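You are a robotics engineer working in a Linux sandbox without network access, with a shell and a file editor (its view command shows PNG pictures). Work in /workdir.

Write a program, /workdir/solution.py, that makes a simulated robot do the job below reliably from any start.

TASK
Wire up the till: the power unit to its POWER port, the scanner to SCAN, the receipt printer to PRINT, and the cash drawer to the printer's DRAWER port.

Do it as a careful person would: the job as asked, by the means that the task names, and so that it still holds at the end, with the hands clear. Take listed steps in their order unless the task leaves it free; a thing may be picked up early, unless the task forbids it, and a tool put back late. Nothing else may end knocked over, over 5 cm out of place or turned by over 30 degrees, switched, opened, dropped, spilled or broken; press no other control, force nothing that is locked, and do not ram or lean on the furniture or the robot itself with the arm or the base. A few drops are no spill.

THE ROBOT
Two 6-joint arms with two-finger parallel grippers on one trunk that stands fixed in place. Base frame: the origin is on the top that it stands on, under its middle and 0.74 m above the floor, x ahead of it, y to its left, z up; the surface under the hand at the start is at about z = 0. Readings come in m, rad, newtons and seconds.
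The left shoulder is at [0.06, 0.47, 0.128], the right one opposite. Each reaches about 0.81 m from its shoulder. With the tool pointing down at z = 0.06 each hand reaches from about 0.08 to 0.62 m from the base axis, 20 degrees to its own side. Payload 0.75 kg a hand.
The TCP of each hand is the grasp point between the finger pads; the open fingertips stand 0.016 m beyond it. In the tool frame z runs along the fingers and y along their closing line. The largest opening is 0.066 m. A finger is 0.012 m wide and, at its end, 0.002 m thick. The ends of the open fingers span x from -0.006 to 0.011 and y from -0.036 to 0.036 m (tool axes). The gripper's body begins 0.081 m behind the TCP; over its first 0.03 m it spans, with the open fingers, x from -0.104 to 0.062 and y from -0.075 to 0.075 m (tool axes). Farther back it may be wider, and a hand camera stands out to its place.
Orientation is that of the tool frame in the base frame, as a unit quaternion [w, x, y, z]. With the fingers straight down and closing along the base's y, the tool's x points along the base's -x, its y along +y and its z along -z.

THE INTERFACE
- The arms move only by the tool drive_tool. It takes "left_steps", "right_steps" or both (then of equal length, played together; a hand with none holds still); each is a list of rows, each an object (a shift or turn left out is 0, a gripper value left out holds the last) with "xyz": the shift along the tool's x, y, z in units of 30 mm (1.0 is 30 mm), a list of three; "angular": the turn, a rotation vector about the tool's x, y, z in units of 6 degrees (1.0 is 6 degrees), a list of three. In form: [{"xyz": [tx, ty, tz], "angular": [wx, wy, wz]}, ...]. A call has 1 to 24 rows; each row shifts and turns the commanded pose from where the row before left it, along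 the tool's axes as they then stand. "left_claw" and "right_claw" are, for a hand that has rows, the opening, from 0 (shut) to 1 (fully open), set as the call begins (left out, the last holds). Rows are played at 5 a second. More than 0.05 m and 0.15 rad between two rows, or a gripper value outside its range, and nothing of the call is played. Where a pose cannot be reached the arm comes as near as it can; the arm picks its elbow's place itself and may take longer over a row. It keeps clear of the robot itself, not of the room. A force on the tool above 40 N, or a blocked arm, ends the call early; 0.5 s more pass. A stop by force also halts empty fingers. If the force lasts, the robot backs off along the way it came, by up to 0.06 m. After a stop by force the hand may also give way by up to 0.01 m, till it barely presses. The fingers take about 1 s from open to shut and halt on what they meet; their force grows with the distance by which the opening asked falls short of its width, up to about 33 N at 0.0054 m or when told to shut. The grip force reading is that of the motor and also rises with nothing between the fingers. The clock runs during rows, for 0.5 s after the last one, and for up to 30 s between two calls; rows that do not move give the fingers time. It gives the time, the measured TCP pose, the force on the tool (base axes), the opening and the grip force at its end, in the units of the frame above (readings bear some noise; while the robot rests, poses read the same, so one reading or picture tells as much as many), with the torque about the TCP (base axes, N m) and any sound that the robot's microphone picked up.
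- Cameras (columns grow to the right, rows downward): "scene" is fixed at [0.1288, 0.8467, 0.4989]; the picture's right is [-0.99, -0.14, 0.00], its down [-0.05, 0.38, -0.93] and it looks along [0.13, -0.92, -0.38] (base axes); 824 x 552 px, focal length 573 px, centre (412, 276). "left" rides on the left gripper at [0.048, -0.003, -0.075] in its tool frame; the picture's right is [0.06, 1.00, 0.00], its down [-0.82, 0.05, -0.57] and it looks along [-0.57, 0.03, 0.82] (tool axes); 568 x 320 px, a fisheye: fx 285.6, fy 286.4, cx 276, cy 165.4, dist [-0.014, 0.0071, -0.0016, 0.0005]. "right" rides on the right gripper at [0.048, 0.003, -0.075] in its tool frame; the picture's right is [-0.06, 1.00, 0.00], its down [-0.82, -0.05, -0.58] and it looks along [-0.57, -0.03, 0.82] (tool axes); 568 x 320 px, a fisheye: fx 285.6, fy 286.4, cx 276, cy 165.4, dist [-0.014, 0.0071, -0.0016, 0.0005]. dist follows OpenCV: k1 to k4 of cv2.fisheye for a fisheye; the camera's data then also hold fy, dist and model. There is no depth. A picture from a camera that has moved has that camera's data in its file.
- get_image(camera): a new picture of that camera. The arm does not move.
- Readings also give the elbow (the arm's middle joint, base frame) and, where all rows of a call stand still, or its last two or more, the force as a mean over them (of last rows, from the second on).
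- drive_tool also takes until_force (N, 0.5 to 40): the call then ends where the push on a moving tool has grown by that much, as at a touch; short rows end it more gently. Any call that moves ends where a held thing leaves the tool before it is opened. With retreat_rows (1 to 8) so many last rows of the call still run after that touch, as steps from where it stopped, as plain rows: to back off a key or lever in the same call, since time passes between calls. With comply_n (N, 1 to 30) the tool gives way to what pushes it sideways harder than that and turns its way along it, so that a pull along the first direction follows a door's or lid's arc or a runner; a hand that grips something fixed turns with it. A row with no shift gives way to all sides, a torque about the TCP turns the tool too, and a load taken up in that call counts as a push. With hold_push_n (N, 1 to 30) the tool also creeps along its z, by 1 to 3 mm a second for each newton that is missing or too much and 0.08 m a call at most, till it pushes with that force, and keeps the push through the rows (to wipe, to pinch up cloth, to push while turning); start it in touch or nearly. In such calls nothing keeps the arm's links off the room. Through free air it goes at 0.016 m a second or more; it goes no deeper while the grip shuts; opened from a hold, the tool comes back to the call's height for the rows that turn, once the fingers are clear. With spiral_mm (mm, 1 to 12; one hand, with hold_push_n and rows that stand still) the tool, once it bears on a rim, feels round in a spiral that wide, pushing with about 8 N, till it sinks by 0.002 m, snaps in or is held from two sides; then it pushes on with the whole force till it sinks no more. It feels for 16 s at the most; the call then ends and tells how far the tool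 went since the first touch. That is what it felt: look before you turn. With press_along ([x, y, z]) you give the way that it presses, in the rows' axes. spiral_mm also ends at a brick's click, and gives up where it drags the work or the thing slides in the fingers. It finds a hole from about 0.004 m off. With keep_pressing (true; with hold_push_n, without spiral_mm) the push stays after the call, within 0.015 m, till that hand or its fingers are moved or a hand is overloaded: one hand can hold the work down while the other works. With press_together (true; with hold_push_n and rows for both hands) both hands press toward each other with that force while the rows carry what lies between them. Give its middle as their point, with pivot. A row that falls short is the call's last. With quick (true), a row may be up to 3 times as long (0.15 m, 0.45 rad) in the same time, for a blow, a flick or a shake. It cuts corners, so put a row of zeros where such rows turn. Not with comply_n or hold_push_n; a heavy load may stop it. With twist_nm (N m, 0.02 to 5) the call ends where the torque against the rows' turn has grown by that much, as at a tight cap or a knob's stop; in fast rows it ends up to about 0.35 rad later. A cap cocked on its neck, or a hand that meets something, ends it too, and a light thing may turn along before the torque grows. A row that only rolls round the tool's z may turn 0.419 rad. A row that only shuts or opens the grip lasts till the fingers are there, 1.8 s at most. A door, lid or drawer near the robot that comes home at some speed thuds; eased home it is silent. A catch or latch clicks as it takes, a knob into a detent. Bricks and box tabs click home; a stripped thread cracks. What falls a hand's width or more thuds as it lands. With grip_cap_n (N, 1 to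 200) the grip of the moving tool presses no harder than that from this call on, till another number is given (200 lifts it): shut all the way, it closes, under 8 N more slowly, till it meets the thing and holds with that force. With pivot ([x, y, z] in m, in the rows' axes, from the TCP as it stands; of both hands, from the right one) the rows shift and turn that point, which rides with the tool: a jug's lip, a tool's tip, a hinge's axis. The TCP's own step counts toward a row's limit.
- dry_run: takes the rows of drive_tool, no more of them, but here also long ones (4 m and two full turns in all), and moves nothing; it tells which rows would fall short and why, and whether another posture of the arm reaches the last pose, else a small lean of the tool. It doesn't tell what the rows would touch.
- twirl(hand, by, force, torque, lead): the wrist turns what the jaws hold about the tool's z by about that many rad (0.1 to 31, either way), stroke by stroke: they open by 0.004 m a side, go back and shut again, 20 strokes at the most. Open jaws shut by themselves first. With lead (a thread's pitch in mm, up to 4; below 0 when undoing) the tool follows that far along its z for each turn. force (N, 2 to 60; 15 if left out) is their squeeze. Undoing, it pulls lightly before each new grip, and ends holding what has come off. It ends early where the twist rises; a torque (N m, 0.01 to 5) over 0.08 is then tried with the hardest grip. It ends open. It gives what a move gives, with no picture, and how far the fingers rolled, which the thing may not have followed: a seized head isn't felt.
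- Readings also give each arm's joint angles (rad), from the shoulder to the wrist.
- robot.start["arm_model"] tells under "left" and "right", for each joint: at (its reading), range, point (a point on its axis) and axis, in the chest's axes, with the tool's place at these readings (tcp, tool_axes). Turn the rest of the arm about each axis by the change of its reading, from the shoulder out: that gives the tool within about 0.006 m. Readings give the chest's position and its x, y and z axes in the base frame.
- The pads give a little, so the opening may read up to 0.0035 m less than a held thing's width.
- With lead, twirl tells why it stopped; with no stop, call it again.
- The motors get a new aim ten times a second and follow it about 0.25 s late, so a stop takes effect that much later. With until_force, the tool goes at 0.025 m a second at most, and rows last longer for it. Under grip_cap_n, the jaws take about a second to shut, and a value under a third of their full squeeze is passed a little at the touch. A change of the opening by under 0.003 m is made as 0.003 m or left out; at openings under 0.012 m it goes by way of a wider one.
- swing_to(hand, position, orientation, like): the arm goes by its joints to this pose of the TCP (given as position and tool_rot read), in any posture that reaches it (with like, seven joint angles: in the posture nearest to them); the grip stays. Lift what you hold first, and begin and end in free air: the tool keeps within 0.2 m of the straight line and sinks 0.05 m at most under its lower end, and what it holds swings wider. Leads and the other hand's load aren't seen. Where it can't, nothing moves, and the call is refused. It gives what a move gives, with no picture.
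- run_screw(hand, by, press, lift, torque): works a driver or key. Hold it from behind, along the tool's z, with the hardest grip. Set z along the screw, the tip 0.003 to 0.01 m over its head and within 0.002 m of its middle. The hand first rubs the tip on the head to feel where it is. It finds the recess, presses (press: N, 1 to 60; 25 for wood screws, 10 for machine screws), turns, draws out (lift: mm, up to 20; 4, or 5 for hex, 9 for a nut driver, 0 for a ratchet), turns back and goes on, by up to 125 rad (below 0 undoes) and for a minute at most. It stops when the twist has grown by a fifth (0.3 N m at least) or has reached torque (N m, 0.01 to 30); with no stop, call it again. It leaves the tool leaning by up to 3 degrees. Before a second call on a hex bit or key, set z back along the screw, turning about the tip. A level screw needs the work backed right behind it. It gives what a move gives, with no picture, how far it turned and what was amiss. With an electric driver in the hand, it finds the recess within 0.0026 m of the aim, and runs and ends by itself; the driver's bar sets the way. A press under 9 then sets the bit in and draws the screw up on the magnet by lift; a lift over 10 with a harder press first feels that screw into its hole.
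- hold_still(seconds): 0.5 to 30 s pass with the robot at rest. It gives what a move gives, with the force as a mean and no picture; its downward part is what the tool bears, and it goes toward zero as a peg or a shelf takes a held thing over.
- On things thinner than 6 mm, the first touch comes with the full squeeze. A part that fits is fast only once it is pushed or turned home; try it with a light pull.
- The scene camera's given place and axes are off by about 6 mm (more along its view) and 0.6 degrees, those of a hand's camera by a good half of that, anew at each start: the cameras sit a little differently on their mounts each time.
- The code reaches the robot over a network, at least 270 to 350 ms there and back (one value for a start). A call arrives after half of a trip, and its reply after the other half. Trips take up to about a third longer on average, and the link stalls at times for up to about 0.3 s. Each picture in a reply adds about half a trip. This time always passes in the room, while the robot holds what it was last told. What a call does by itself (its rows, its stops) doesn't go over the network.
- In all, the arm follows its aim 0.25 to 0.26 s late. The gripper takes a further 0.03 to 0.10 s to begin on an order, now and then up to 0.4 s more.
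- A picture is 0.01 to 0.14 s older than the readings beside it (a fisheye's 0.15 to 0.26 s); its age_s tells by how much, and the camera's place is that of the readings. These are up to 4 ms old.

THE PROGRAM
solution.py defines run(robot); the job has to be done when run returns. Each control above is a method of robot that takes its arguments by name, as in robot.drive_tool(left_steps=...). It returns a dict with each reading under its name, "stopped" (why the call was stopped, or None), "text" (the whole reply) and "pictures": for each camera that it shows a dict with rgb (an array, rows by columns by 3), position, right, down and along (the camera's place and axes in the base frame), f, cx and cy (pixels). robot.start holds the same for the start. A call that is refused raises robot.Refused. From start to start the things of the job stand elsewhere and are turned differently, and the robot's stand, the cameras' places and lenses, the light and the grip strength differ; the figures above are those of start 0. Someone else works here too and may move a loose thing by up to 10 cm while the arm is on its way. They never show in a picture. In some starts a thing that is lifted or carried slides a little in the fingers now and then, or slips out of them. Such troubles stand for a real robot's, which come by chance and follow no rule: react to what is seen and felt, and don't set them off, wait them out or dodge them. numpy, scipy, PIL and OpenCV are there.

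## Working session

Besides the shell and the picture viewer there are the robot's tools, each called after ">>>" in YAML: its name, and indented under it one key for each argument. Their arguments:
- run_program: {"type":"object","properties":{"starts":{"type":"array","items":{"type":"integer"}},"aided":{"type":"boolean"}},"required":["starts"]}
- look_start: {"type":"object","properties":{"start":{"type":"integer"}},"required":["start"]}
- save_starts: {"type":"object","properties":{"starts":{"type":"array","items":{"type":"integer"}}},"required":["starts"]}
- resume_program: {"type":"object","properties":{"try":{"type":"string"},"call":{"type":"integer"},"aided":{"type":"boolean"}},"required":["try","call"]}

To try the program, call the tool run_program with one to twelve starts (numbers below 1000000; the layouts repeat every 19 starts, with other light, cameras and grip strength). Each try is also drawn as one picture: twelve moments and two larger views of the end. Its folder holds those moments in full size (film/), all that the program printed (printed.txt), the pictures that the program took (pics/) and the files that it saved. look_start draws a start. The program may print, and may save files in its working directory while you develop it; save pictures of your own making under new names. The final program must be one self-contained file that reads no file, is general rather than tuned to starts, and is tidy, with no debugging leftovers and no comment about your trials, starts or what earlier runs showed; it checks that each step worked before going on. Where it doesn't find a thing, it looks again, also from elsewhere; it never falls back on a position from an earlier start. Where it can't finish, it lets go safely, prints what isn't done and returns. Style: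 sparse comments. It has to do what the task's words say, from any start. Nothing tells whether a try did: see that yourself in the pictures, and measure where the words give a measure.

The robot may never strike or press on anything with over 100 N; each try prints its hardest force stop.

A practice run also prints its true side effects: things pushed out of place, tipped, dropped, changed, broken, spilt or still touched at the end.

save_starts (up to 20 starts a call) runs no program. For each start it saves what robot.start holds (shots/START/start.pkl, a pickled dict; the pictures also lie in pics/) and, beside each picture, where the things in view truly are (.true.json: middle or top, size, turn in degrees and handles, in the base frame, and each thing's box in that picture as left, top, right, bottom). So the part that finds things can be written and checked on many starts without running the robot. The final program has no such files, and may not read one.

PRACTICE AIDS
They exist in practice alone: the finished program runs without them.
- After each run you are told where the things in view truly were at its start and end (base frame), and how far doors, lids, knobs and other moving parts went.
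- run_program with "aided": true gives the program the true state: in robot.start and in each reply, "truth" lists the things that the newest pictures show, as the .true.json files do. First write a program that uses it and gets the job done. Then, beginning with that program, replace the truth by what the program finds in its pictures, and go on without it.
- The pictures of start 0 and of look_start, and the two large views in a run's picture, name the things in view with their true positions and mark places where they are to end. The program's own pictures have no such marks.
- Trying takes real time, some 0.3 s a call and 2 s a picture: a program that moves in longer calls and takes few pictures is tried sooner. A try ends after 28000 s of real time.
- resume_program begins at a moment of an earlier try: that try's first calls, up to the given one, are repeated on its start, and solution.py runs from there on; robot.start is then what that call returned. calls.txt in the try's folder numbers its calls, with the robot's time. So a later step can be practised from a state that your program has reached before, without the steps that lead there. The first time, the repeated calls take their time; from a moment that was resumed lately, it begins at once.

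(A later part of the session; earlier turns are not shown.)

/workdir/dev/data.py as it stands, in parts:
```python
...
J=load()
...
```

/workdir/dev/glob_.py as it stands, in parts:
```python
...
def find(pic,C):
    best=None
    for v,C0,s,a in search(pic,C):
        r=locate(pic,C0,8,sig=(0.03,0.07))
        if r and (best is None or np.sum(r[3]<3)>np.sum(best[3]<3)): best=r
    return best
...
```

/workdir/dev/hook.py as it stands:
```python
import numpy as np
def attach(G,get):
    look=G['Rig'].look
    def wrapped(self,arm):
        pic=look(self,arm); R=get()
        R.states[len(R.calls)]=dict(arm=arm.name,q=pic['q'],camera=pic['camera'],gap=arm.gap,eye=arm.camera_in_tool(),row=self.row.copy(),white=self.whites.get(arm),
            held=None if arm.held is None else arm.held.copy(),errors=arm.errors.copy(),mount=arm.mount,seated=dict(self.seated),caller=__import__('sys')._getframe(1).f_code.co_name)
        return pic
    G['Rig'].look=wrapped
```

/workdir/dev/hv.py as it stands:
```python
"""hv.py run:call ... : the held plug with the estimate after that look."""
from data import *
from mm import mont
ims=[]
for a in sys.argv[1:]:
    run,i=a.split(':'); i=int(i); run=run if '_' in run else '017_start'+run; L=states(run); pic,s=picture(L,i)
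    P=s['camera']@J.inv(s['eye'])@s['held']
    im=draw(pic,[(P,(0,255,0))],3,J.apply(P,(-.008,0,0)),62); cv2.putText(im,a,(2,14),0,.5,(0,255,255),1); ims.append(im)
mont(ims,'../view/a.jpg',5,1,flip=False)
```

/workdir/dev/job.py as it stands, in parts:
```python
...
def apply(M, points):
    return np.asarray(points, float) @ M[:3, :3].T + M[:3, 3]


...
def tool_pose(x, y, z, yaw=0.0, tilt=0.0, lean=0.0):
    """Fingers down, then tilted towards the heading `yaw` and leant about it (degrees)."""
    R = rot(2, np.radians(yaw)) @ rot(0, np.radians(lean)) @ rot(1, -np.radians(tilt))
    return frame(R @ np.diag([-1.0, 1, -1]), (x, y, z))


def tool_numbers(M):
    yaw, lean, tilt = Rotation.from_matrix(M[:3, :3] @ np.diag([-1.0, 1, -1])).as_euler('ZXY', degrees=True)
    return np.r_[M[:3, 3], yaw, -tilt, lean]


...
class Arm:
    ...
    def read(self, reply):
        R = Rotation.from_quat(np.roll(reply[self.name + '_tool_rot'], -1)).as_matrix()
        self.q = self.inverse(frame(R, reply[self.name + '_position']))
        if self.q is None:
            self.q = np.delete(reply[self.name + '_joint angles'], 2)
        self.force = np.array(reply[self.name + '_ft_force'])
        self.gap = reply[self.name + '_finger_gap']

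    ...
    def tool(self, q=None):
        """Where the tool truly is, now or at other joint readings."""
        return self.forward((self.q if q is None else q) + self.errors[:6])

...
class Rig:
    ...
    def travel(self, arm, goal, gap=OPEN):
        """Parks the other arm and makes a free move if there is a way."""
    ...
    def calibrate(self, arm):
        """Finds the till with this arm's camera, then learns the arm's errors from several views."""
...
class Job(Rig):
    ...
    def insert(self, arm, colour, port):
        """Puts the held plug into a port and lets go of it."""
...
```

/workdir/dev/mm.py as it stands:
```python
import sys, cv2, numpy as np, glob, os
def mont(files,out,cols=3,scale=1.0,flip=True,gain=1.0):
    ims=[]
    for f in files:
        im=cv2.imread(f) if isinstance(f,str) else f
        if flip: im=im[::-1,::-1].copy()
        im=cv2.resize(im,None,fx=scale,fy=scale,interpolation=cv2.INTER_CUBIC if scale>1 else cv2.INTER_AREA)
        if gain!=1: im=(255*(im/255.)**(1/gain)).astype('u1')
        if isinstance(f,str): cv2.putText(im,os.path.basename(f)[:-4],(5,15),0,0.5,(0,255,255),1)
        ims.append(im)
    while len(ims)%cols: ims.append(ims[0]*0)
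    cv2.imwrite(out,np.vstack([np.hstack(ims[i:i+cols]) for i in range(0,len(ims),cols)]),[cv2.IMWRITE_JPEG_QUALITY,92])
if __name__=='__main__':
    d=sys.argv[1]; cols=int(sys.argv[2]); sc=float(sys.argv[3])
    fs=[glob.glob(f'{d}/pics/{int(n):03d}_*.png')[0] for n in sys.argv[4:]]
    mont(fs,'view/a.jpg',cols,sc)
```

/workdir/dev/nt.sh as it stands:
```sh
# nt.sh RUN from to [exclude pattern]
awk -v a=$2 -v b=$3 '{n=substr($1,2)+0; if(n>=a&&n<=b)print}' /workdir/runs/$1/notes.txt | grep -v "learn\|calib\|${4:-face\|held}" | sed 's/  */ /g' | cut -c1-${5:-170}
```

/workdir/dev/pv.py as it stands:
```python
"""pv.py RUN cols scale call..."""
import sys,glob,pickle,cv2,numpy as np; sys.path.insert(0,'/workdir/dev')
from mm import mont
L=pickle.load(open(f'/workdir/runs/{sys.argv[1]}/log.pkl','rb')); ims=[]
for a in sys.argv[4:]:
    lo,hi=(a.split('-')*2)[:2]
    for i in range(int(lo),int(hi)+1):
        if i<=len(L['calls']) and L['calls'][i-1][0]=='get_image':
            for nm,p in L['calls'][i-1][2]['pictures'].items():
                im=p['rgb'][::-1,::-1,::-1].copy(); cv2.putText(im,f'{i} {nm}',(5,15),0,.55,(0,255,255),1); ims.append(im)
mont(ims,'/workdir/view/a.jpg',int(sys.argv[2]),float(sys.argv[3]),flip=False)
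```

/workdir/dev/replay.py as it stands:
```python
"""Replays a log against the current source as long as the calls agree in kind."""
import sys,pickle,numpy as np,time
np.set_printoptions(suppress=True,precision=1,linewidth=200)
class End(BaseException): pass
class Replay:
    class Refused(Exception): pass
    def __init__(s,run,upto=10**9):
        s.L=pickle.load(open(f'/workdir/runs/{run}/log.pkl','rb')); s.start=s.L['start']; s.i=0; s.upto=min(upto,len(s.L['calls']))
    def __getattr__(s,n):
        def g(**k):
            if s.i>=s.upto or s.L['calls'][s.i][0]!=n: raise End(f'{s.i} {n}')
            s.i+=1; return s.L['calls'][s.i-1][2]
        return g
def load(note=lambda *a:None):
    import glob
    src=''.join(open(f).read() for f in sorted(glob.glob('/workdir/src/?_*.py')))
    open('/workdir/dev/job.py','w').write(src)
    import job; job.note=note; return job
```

View /workdir/view/a.jpg

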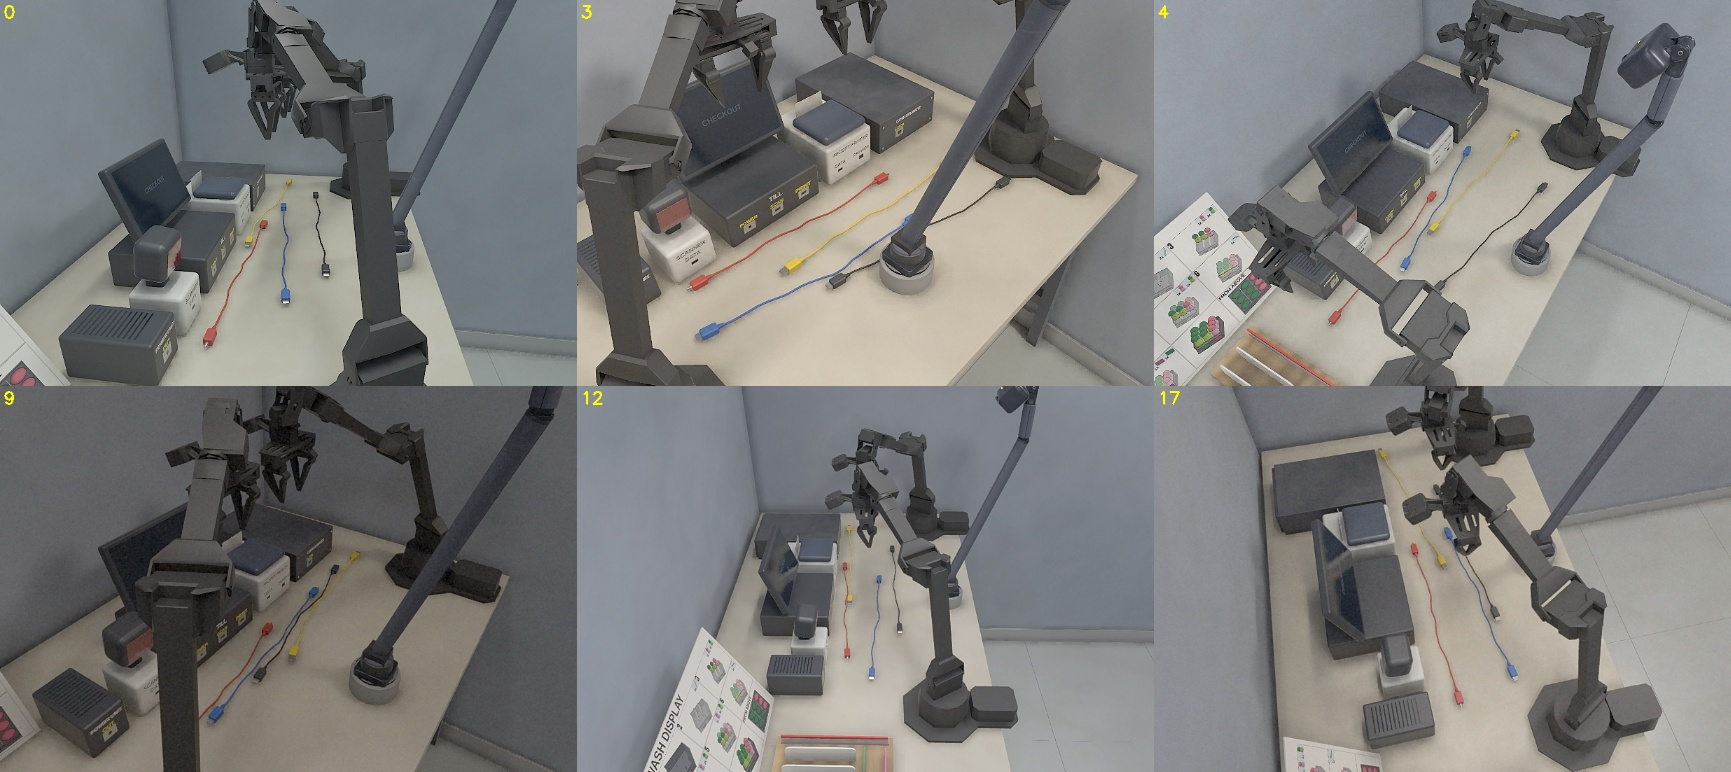

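```bash
cd /workdir; cat > solution.py <<'E'
import sys; sys.path.insert(0,'/workdir/dev')
from data import *
def run(robot):
    job=J.Job(robot); arm=job.right
    job.calibrate(arm)
    print(job.travel(arm,J.tool_pose(0.33,-0.52,0.22,-90,55),0.0))
    M=arm.tool(); print(J.tool_numbers(M))
    d=J.inv(M)[:3,:3]@np.array([0,-0.004,0])/0.03
    for k in range(2):
        r=robot.drive_tool(right_steps=[{'xyz':list(d)}]*12,until_force=9); arm.read(r)
        print(r['stopped'],np.round(J.apply(arm.tool(),[(0,0,.016),(-0.006,0,.016),(0.011,0,.016)])*1000)[:,1],arm.force,job.row[:3,3]*1000)
        if r['stopped']: break
E
cd dev; python3 pv.py 024_start58 3 1 288-294 306-308 356-359 371-376
```

```text
(no output)
```

>>> run_program:
  starts: [3,4]
  aided: true

```text
start 3: the program ran to its end; ended at 38 s after 19 calls; force stops 0; side effects: none; picture: runs/025_start3/film.png
truly, at the start (base frame, m): red lead middle [0.236, 0.061, 0.003]; red plug middle [0.255, 0.284, 0.008], turned -5.0 degrees; red plug middle [0.216, -0.163, 0.008], turned 175.0 degrees; yellow lead middle [0.154, -0.087, 0.003]; yellow plug middle [0.163, 0.139, 0.008], turned -2.0 degrees; yellow plug middle [0.145, -0.312, 0.008], turned 178.0 degrees; blue lead middle [0.111, 0.109, 0.003]; blue plug middle [0.153, 0.329, 0.008], turned -12.0 degrees; blue plug middle [0.082, -0.112, 0.008], turned 174.0 degrees; black lead middle [0.043, -0.118, 0.003]; black plug middle [0.075, 0.104, 0.008], turned -8.0 degrees; black plug middle [0.012, -0.34, 0.008], turned 172.0 degrees
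truly, at the end (base frame, m): red lead middle [0.236, 0.061, 0.003]; red plug middle [0.255, 0.284, 0.008], turned -5.0 degrees; red plug middle [0.216, -0.163, 0.008], turned 175.0 degrees; yellow lead middle [0.154, -0.087, 0.003]; yellow plug middle [0.163, 0.139, 0.008], turned -2.0 degrees; yellow plug middle [0.145, -0.312, 0.008], turned 178.0 degrees; blue lead middle [0.111, 0.109, 0.003]; blue plug middle [0.153, 0.329, 0.008], turned -12.0 degrees; blue plug middle [0.082, -0.112, 0.008], turned 174.0 degrees; black lead middle [0.043, -0.118, 0.003]; black plug middle [0.075, 0.104, 0.008], turned -8.0 degrees; black plug middle [0.012, -0.34, 0.008], turned 172.0 degrees; front fence middle [0.238, 0.594, 0.029], turned 0.0 degrees; lane divider middle [0.268, 0.642, 0.038], turned -90.0 degrees; fittings block middle [0.238, 0.642, 0.01], turned -90.0 degrees; price ticket middle [0.163, 0.66, 0.03], turned -90.0 degrees
True
[  0.3  -0.5   0.2 -89.7  54.   -0.1]
None [-577. -580. -570.] [ 2.5  2.3 -0.5] [281.2  78.7  31.7]
stopped in row 8 (right hand): the force on the tool changed by as much as was asked; the commanded pose now lies on the row's line, as far along as the tool got [-593. -596. -586.] [-0.7  0.2  0.4] [281.2  78.7  31.7]

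start 4: the program ran to its end; ended at 40 s after 19 calls; force stops 0; side effects: none; picture: runs/025_start4/film.png
truly, at the start (base frame, m): red lead middle [0.335, 0.177, 0.003]; red plug middle [0.334, 0.402, 0.008], turned 0.0 degrees; red plug middle [0.336, -0.047, 0.008], turned -180.0 degrees; yellow lead middle [0.258, -0.18, 0.003]; yellow plug middle [0.271, 0.045, 0.008], turned -3.0 degrees; yellow plug middle [0.246, -0.406, 0.008], turned 177.0 degrees; blue lead middle [0.305, -0.038, 0.003]; blue plug middle [0.272, 0.183, 0.008], turned 9.0 degrees; blue plug middle [0.339, -0.26, 0.008], turned -171.0 degrees; black lead middle [0.119, -0.025, 0.003]; black plug middle [0.161, 0.195, 0.008], turned -11.0 degrees; black plug middle [0.076, -0.245, 0.008], turned 169.0 degrees; front fence middle [0.338, 0.544, 0.029], turned 0.0 degrees; lane divider middle [0.368, 0.592, 0.038], turned -90.0 degrees; price ticket middle [0.263, 0.61, 0.03], turned -90.0 degrees; lane divider middle [0.368, 0.64, 0.038], turned -90.0 degrees
truly, at the end (base frame, m): red lead middle [0.335, 0.177, 0.003]; red plug middle [0.334, 0.402, 0.008], turned 0.0 degrees; red plug middle [0.336, -0.047, 0.008], turned -180.0 degrees; yellow lead middle [0.258, -0.18, 0.003]; yellow plug middle [0.271, 0.045, 0.008], turned -3.0 degrees; yellow plug middle [0.246, -0.406, 0.008], turned 177.0 degrees; blue lead middle [0.305, -0.038, 0.003]; blue plug middle [0.272, 0.183, 0.008], turned 9.0 degrees; blue plug middle [0.339, -0.26, 0.008], turned -171.0 degrees; black lead middle [0.119, -0.025, 0.003]; black plug middle [0.161, 0.195, 0.008], turned -11.0 degrees; black plug middle [0.076, -0.245, 0.008], turned 169.0 degrees; front fence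 middle [0.338, 0.544, 0.029], turned 0.0 degrees; price ticket middle [0.213, 0.61, 0.03], turned -90.0 degrees; price ticket middle [0.263, 0.61, 0.03], turned -90.0 degrees; lane divider middle [0.368, 0.592, 0.038], turned -90.0 degrees
True
[  0.3  -0.5   0.2 -89.7  53.9   0. ]
None [-576. -580. -570.] [3.5 1.7 0. ] [383.   25.4  31.7]
None [-625. -629. -618.] [3.6 1.1 1.1] [383.   25.4  31.7]
```

View /workdir/view/a.jpg

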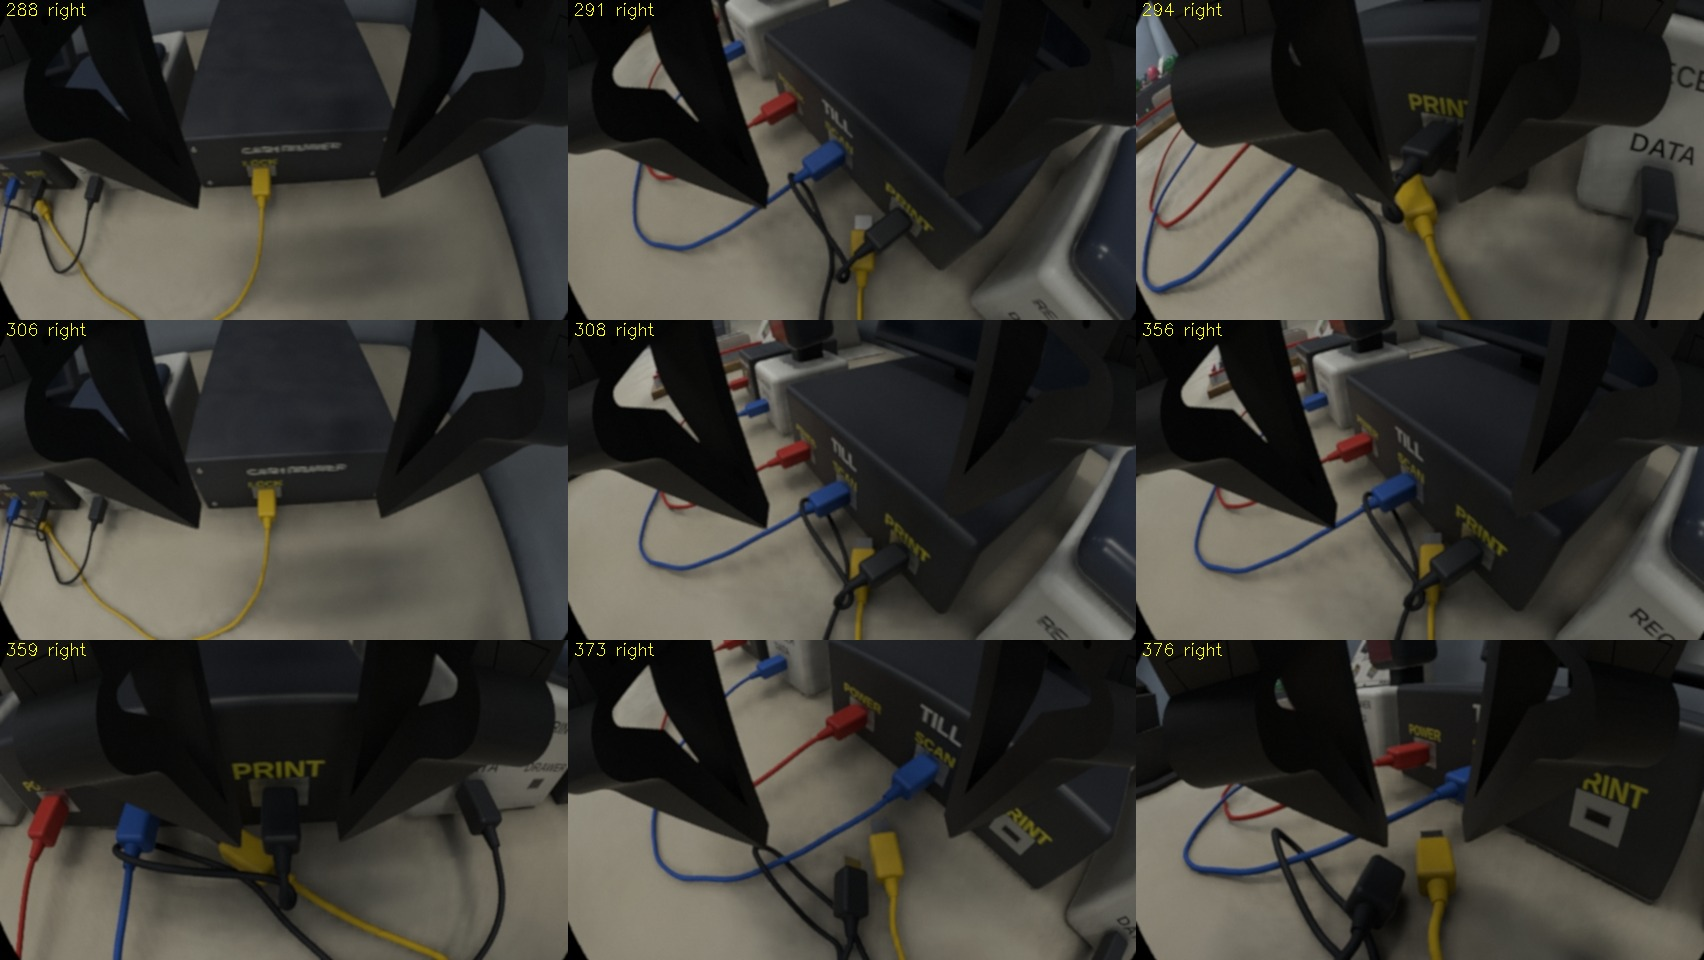

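```bash
cd /workdir/dev; rm -rf ../runs/025*; x='face\|held\|tip\|press\|options'; sh nt.sh 024_start59 275 305 $x; echo; sh nt.sh 024_start64 66 185 $x; echo; sh nt.sh 024_start63 325 425 $x; echo;  sh nt.sh 023_start53 175 200 $x;  sh nt.sh 023_start53 305 360 $x; python3 st.py 024_start62 | grep -v SNAP
```

```text
[277] home LOCK [ 0.1 0. -0.3 0.6 17.7 1.5] 67 1
[281] grasp yellow DRAWER right [269.5 100.5 6.8] 76.53 6.511 [64.5 32. 0. ]
[284] hover [ -0.1 -2. 0.3 -2. -29.5 5.6] 0.8
[287] descent [4.8 2. 3.9] [ 0. -0.6 3.1]
[288] descent [4.8 2.3 2.3] [2.1 2.4 7.6]
[288] TROUBLE the fingers did not get down
[294] grasp yellow DRAWER right [266.5 82.6 5.3] 80.63 0.7065 [80.6 32. 0. ]
[297] hover [ -0.3 -1. 1.8 -5.7 -50.1 -4.4] 0.9844
[300] descent [ 3.4 -1.3 0.1] [-1.9 -4.2 1.4]
[301] gap 0.0159
[303] hold 34 0 0.0159

[70] grasp red POWER left [292.3 11.8 5.8] -77.19 1.466 [-77.2 32. 0. ]
[73] hover [ 1.6 -0.5 0.9 3.1 -8.2 2.7] 0.9683
[76] descent [ 0.6 -3.8 7.5] [-3.8 6.9 7.6]
[77] descent [ 1.5 -6.7 7. ] [-0.7 2.1 11.4]
[77] TROUBLE the fingers did not get down
[83] grasp red POWER left [292.3 11.8 5.6] -77.05 1.792 [-77. 32. 0.]
[86] hover [ 1.2 -0.5 1.2 -0.8 3.1 6. ] 0.9683
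[89] descent [ 2.4 -1.2 3.6] [-2.2 6.1 4.5]
[90] descent [ 2.3 -3.7 3.6] [-1.1 4.4 5. ]
[90] TROUBLE the fingers did not get down
[96] grasp red POWER left [292.4 11.9 5.8] -77.18 2.749 [-53.2 32. 0. ]
[99] hover [ 1.6 0.1 1. -1.8 -3.2 2. ] 0.9375
[102] descent [ 1.3 -0.5 1.5] [-3.9 5.6 4.1]
[103] descent [ 1.8 -1.3 1.4] [-0.7 2.3 1.3]
[104] gap 0.016
[106] hold 35 0 0.016
[127] home POWER [-0.1 0.1 -0.2 0. 11. -1.6] 67 1
[131] grasp blue SCANNER left [239.6 286.5 5.3] 88.37 2.312 [88.4 32. 0. ]
[134] hover [-0.4 -0. 0.7 -3.2 14.7 7.6] 0.8438
[137] descent [0.1 0.3 0.6] [ 0.2 -0.8 2.2]
[138] gap 0.0163
[140] slid [ 3.9 1.1 0.2 13. -32.2 -2. ] 33
[140] hold 33 0 0.0167
[159] home SCANNER [ 0. -0. 0. -0. 0. 0.] 0 0
[161] home SCANNER [-5.8 -0. -0.1 -0.1 2.5 0.7] 2 0.03175
[163] home SCANNER [-7.5 -0. -0.2 -0.3 7.3 1. ] 4 0.0678
[163] TROUBLE no plug is home in SCANNER
[167] grasp blue SCANNER left [354.8 292.7 5.3] 26.3 0.9695 [26.3 32. 0. ]
[170] hover [ -0.2 -0.6 0.9 -28.6 -23.1 -10.6] 0.9385
[173] descent [0.1 0.1 1.8] [-0.6 -1. 2.4]
[174] descent [0.5 0.8 0. ] [ 0.1 -1.2 1.9]
[175] gap 0.0156
[177] hold 35 0 0.0156

[345] grasp yellow LOCK right [ 198.7 -425.8 5.1] -97.16 1.472 [-109.2 32. 0. ]
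[349] hover [-1.6 0.5 1.8 6.1 15.3 8.9] 0.9688
[352] descent [0.3 0.5 0.1] [0. 0.9 1.3]
[353] gap 0.0158
[355] hold 28 0.001616 0.0158
[376] home LOCK [-0. 0. -0.3 0.6 20.9 -3.4] 67 1
[382] grasp yellow DRAWER right [246.9 21.2 4.2] 72.67 2.765 [72.7 32. 0. ]
[385] hover [ 0.4 -2.6 2.3 1.3 -3.7 -20.6] 0.8594
[388] descent [ 2.7 -0.2 1.3] [-1.7 -4.2 3.3]
[389] descent [2.9 0.6 0.1] [-0.4 -3.3 2.1]
[390] gap 0.0161
[392] slid [ 6.6 -0.5 1.3 4.7 -261.3 0.9] 11
[392] hold 11 0.3046 0.0156
[392] TROUBLE the fingers do not hold the plug alone and squarely
[399] grasp yellow DRAWER right [252.9 42.4 4.1] 72.57 1.146 [72.6 32. 0. ]
[402] hover [ 0.9 -2.4 2.2 -6.5 -24.5 -2.4] 0.9531
[405] descent [1.3 0.4 2. ] [-4.1 -5.5 0.8]
[406] descent [1.5 0.7 0.6] [-1.9 -3.6 1.9]
[407] gap 0.0158
[409] hold 36 0.000405 0.0158

[178] grasp black PRINTER right [ 320.1 -289.3 6.9] -82.1 0.6773 [-82.1 24. 0. ]
[181] hover [ 2.9 0.6 -0.3 7.3 -23.2 4.9] 0.9242
[184] descent [1.2 3.9 7.3] [-6.2 -1.3 17. ]
[185] descent [2.5 4.5 5.7] [-9.4 0.5 27.1]
[185] TROUBLE the fingers did not get down
[191] grasp black PRINT right [236.9 152.5 7.5] 112.1 0.4609 [112.1 32. 0. ]
[194] hover [ 0.4 0.4 0.7 7.2 -20.3 -4.2] 0.9516
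[197] descent [-0.6 -0.6 0.2] [-3.3 -8.8 1. ]
[198] gap 0.0158
[200] hold 27 0.00123 0.0158
[353] grasp yellow LOCK right [ 313.8 -401.7 3.4] -80.72 7.464 [-80.7 32. 0. ]
[353] aside [ 0.3 -0.4 0. ] -80.72 5.989
[356] hover [ 2. 0. 2.8 2.3 -12.9 -8.2] 1
[359] descent [0.9 3.3 4.3] [-11.3 -0.3 17.8]
[360] descent [2.5 3.1 3.3] [-14.4 1.3 24.3]
[360] TROUBLE the fingers did not get down
62 339 l stop 24 [12.9 [-0.048, -0.041, -0.041, -0.044, -0.044] 0.051 0.032 stopped in row 5 (left hand): the force on th
```

```bash
cd /workdir/dev; python3 pv.py 024_start64 3 1 70-73 96-99 134 140 ; cp ../view/a.jpg ../view/b.jpg; python3 pv.py 023_start53 3 1 178-181 353-356; sh nt.sh 024_start62 330 345 'face\|held'; sh nt.sh 024_start64 140 158 'face'; python3 - <<'E'
import pickle
L=pickle.load(open('/workdir/runs/024_start64/log.pkl','rb'))
for i in range(141,158):
    c=L['calls'][i-1]
    if c[0]=='drive_tool': print(i,c[2]['left_finger_gap'],c[2]['left_position'],c[2]['stopped'],c[2]['text'][c[2]['text'].find('heard'):][:40] if 'heard' in c[2]['text'] else '')
E
```

```text
[331] descent [-1. 0.5 -0.4] [-2.7 1.1 1.5]
[332] gap 0.0159
[334] press 0 [10.1 0.2 0. ] [-6.7 0.3 1.4] False
[335] press 6 [10.1 0.1 0. ] [-13.6 -0.1 4.5] False
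[336] press 11 [10.4 -0. 0.1] [-16.9 -0.1 0.9] False
[337] press 16 [11. -0.1 0.2] [-17.2 -0.4 -2.7] False
[338] press 20 [12.2 -0.6 0. ] [-27.1 -0.8 2.4] False
[339] stop 24 [12.9 -0.5 -0.1] False
[343] home OUT [-0.1 -0.2 -0.2 0.2 10.3 8.4] 67 1
[345] home SCANNER [-0.3 0.1 -0.4 0.5 12.5 -1.2] 67 1
[140] held False 0.0167 wide [ 3.9 1.1 0.2 13. -32.2 -2. ] 33 0.9167 near [ 0.9 0.6 1.5 -0.1 -3.9 0.3] 15 0
[140] slid [ 3.9 1.1 0.2 13. -32.2 -2. ] 33
[140] hold 33 0 0.0167
[145] held False 0.0167 wide [ 0.8 0.2 -0.8 13.6 -2.7 3.2] 35 1 near [ 0.3 0.1 -0.5 1.5 3.1 0.7] 34 0
[145] tip [-21.7 -1.9 2.5 -11.2 6.4 5.1]
[147] held False 0.0167 wide [ 0.8 -0. -0.4 9.9 -19.6 -2.4] 34 0.9714 near [-0.1 -0.1 0.2 1.4 -0.5 -0.2] 34 0
[147] tip [-12.9 -0.2 -1.9 1.3 3. -4. ]
[149] held False 0.0167 wide [ 1. 0.1 -0.5 5.2 -34.7 -1.2] 33 0.9167 near [-0.1 -0. 0.2 0.4 -6.4 0.2] 31 0
[149] tip [-4.6 0.1 0.3 0.1 -2.2 2. ]
[150] tip [-2. 0. 0.1 1. 0.1 0.2]
[151] press 0 [ 3. 0.4 -0.5] [-6. 6.8 1.1] False
[152] press 6 [ 2.9 0.1 -0.6] [-15.7 5.9 3.3] False
[153] press 11 [ 2.9 0.4 -0.7] [-21.2 5.9 3.8] False
[155] TROUBLE stopped in row 4 (left hand): the held thing left the tool; the commanded pose is now the measured one
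141 0.0163 [0.2326, 0.276, 0.0627] None 
142 0.017 [0.3039, 0.27, 0.065] None 
143 0.017 [0.3207, 0.2706, 0.0649] None 
144 0.0167 [0.3232, 0.2695, 0.0517] None 
146 0.0167 [0.3323, 0.2717, 0.0465] None 
148 0.0167 [0.3407, 0.2718, 0.0485] None 
150 0.0167 [0.3434, 0.2717, 0.0484] None 
151 0.0173 [0.3486, 0.272, 0.048] None 
152 0.0163 [0.3484, 0.2717, 0.0479] None 
153 0.0163 [0.3485, 0.2718, 0.0478] None 
154 0.0163 [0.3483, 0.2715, 0.0477] None 
155 0.0 [0.3338, 0.2675, 0.0535] stopped in row 4 (left hand): the held thing left the tool; the commanded pose is now the measured one 
156 0.0269 [0.3332, 0.2678, 0.0531] None 
157 0.0269 [0.3078, 0.2708, 0.0853] None 
```

View /workdir/view/b.jpg

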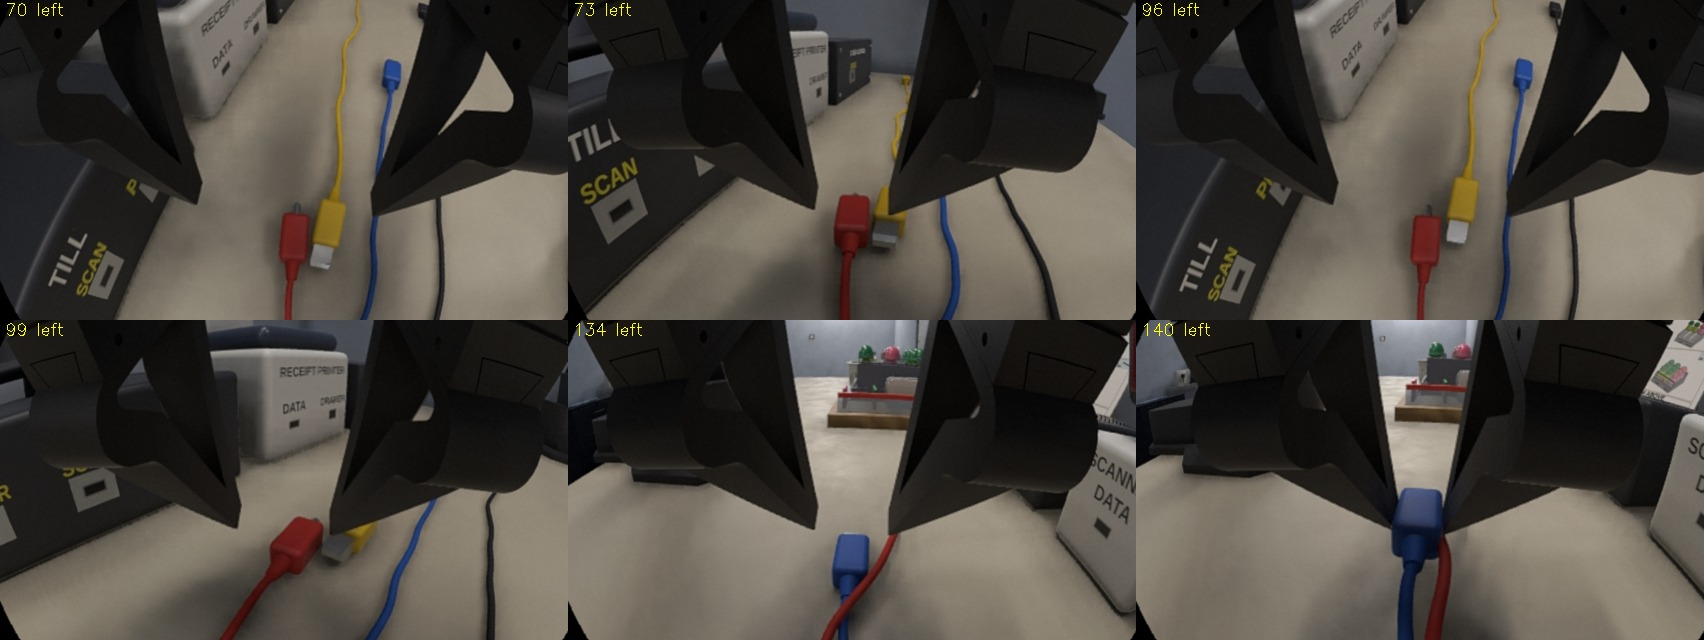

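View /workdir/view/a.jpg

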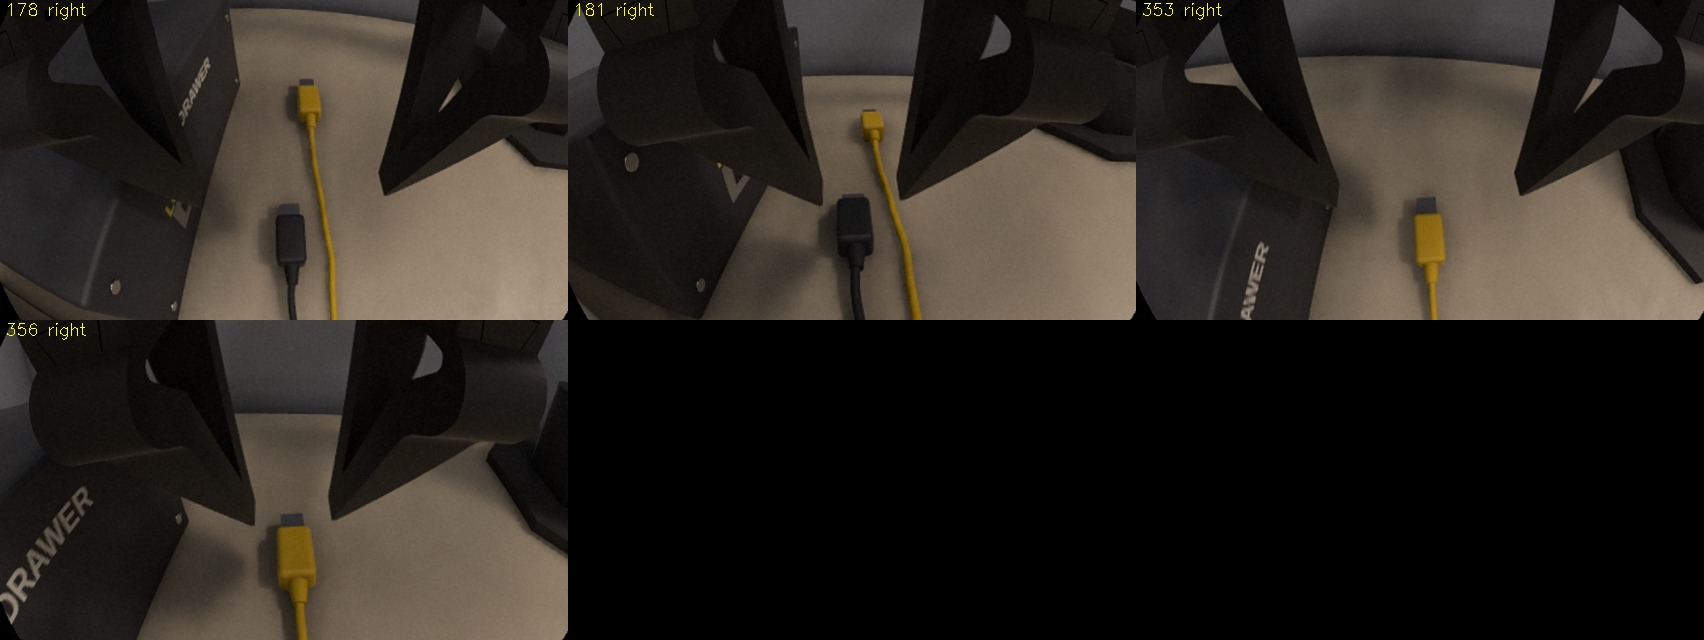

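```bash
cd /workdir/dev; for r in ../runs/02[34]*; do [ $r = ../runs/024_start60 ] || grep -B1 " aside" $r/notes.txt | grep grasp | sed "s/^/${r: -2} /; s/  */ /g" | cut -c1-110; done; sh nt.sh 024_start56 240 300 'face\|held\|tip\|press\|desc' 220;  sh nt.sh 024_start62 318 334 ; sh nt.sh 024_start62 40 66 'face\|held\|tip\|desc'; grep -h calib ../runs/023_start53/notes.txt | cut -c1-250; python3 hv.py 023_start47:141 024_start64:140 024_start63:392 024_start60:266 024_start60:272
```

```text
46 [277] grasp yellow LOCK right [ 288.7 -395.6 3.4] -89.13 7.092 [-77.1 32. 0. ]
46 [324] grasp yellow DRAWER right [276.6 27.2 5.5] 86.63 9.571 [86.6 32. 0. ]
50 [124] grasp red POWER left [362.5 13. 6. ] -62.82 inf None
50 [140] grasp red POWER left [363.2 10.4 6. ] -67.56 inf None
53 [353] grasp yellow LOCK right [ 313.8 -401.7 3.4] -80.72 7.464 [-80.7 32. 0. ]
56 [287] grasp yellow DRAWER right [363. -1.2 5.8] 45.41 inf None
57 [284] grasp yellow DRAWER right [361.1 -2.3 6.2] 46.67 inf None
58 [291] grasp yellow DRAWER right [341.9 12.2 6.3] 47.16 13.61 [23.2 32. 0. ]
58 [356] grasp yellow DRAWER right [351.9 22.3 7.7] 52.81 inf None
63 [184] grasp black PRINT left [149.8 217. 5.8] 84.14 0 [84.1 32. 0. ]
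[247] home PRINT [ 0.1 0.2 -0.2 0.2 0.2 -1.8] 43 0.6232
[251] options [(19.9, 'l', [0.361, -0.031], 92, 'DRAWER'), (10.6, 'r', [0.361, -0.031], 92, 'DRAWER'), (inf, 'l', [0.371, -0.481], -88, 'LOCK'), (9.4, 'r', [0.371, -0.481], -88, 'LOCK')]
[254] grasp yellow LOCK right [ 372.9 -482.4 5. ] -88.86 3.843 [-88.9 16. 0. ]
[257] hover [ 0. 0. 0.8 4.6 -1.8 -7.5] 1
[261] gap 0.0157
[263] hold 31 0 0.0157
[283] home LOCK [ 0.1 0. -0.5 -0.3 24.1 0.7] 67 1
[285] options [(18.1, 'l', [0.362, -0.003], 48, 'DRAWER'), (15.4, 'r', [0.362, -0.003], 48, 'DRAWER')]
[287] grasp yellow DRAWER right [363. -1.2 5.8] 45.41 inf None
[287] aside [ 0.3 -0. 0. ] 45.41 6.218
[291] hover [ 0.3 -1.7 0. -10. -24.3 -12.8] 0.9692
[295] gap 0.0116
[322] home DRAWER [-0. -0.1 -0.6 1. 21.8 -8.6] 67 1
[326] home OUT [-1.4 -0.2 -0.3 0.1 14.6 6.5] 67 1
[331] descent [-1. 0.5 -0.4] [-2.7 1.1 1.5]
[332] gap 0.0159
[334] press 0 [10.1 0.2 0. ] [-6.7 0.3 1.4] False
[41] gap 0.0159
[43] hold 32 0 0.0159
[54] press 0 [ 4.1 -0.3 -0.6] [-5.9 1.1 1.6] False
[55] press 6 [ 4.8 -0.2 -0.3] [-7.2 -0.3 -3.3] False
[56] press 11 [ 6.2 -0.6 -0.3] [-13.1 0.6 -3.6] False
[57] press 16 [ 7.4 -0.5 -0.4] [-17.2 -0.3 -1.6] False
[58] press 20 [11.3 -0.6 -0.4] [-15.7 -0.2 -8.4] True
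[63] home OUT [-1.2 -0.2 -0.2 -0.5 12.3 7.2] 67 1
[66] options [(3.7, 'l', [0.297, 0.004], -77, 'POWER'), (13.0, 'r', [0.297, 0.004], -77, 'POWER')]
[30] calib [380.4  75.6  31.6] [array([  -4.,    1.,    1.,   13.,    4., -128.,    2.,    0.,   -1.,    1.,    2.,    1.]), array([-18., -13.,   7.,  80.,   6.,  -9.,   0.,  -4.,  -0.,  -1.,   1.,   1.])] [array([ 0., -0.,  0.]), array([ 0., -0., -0
```

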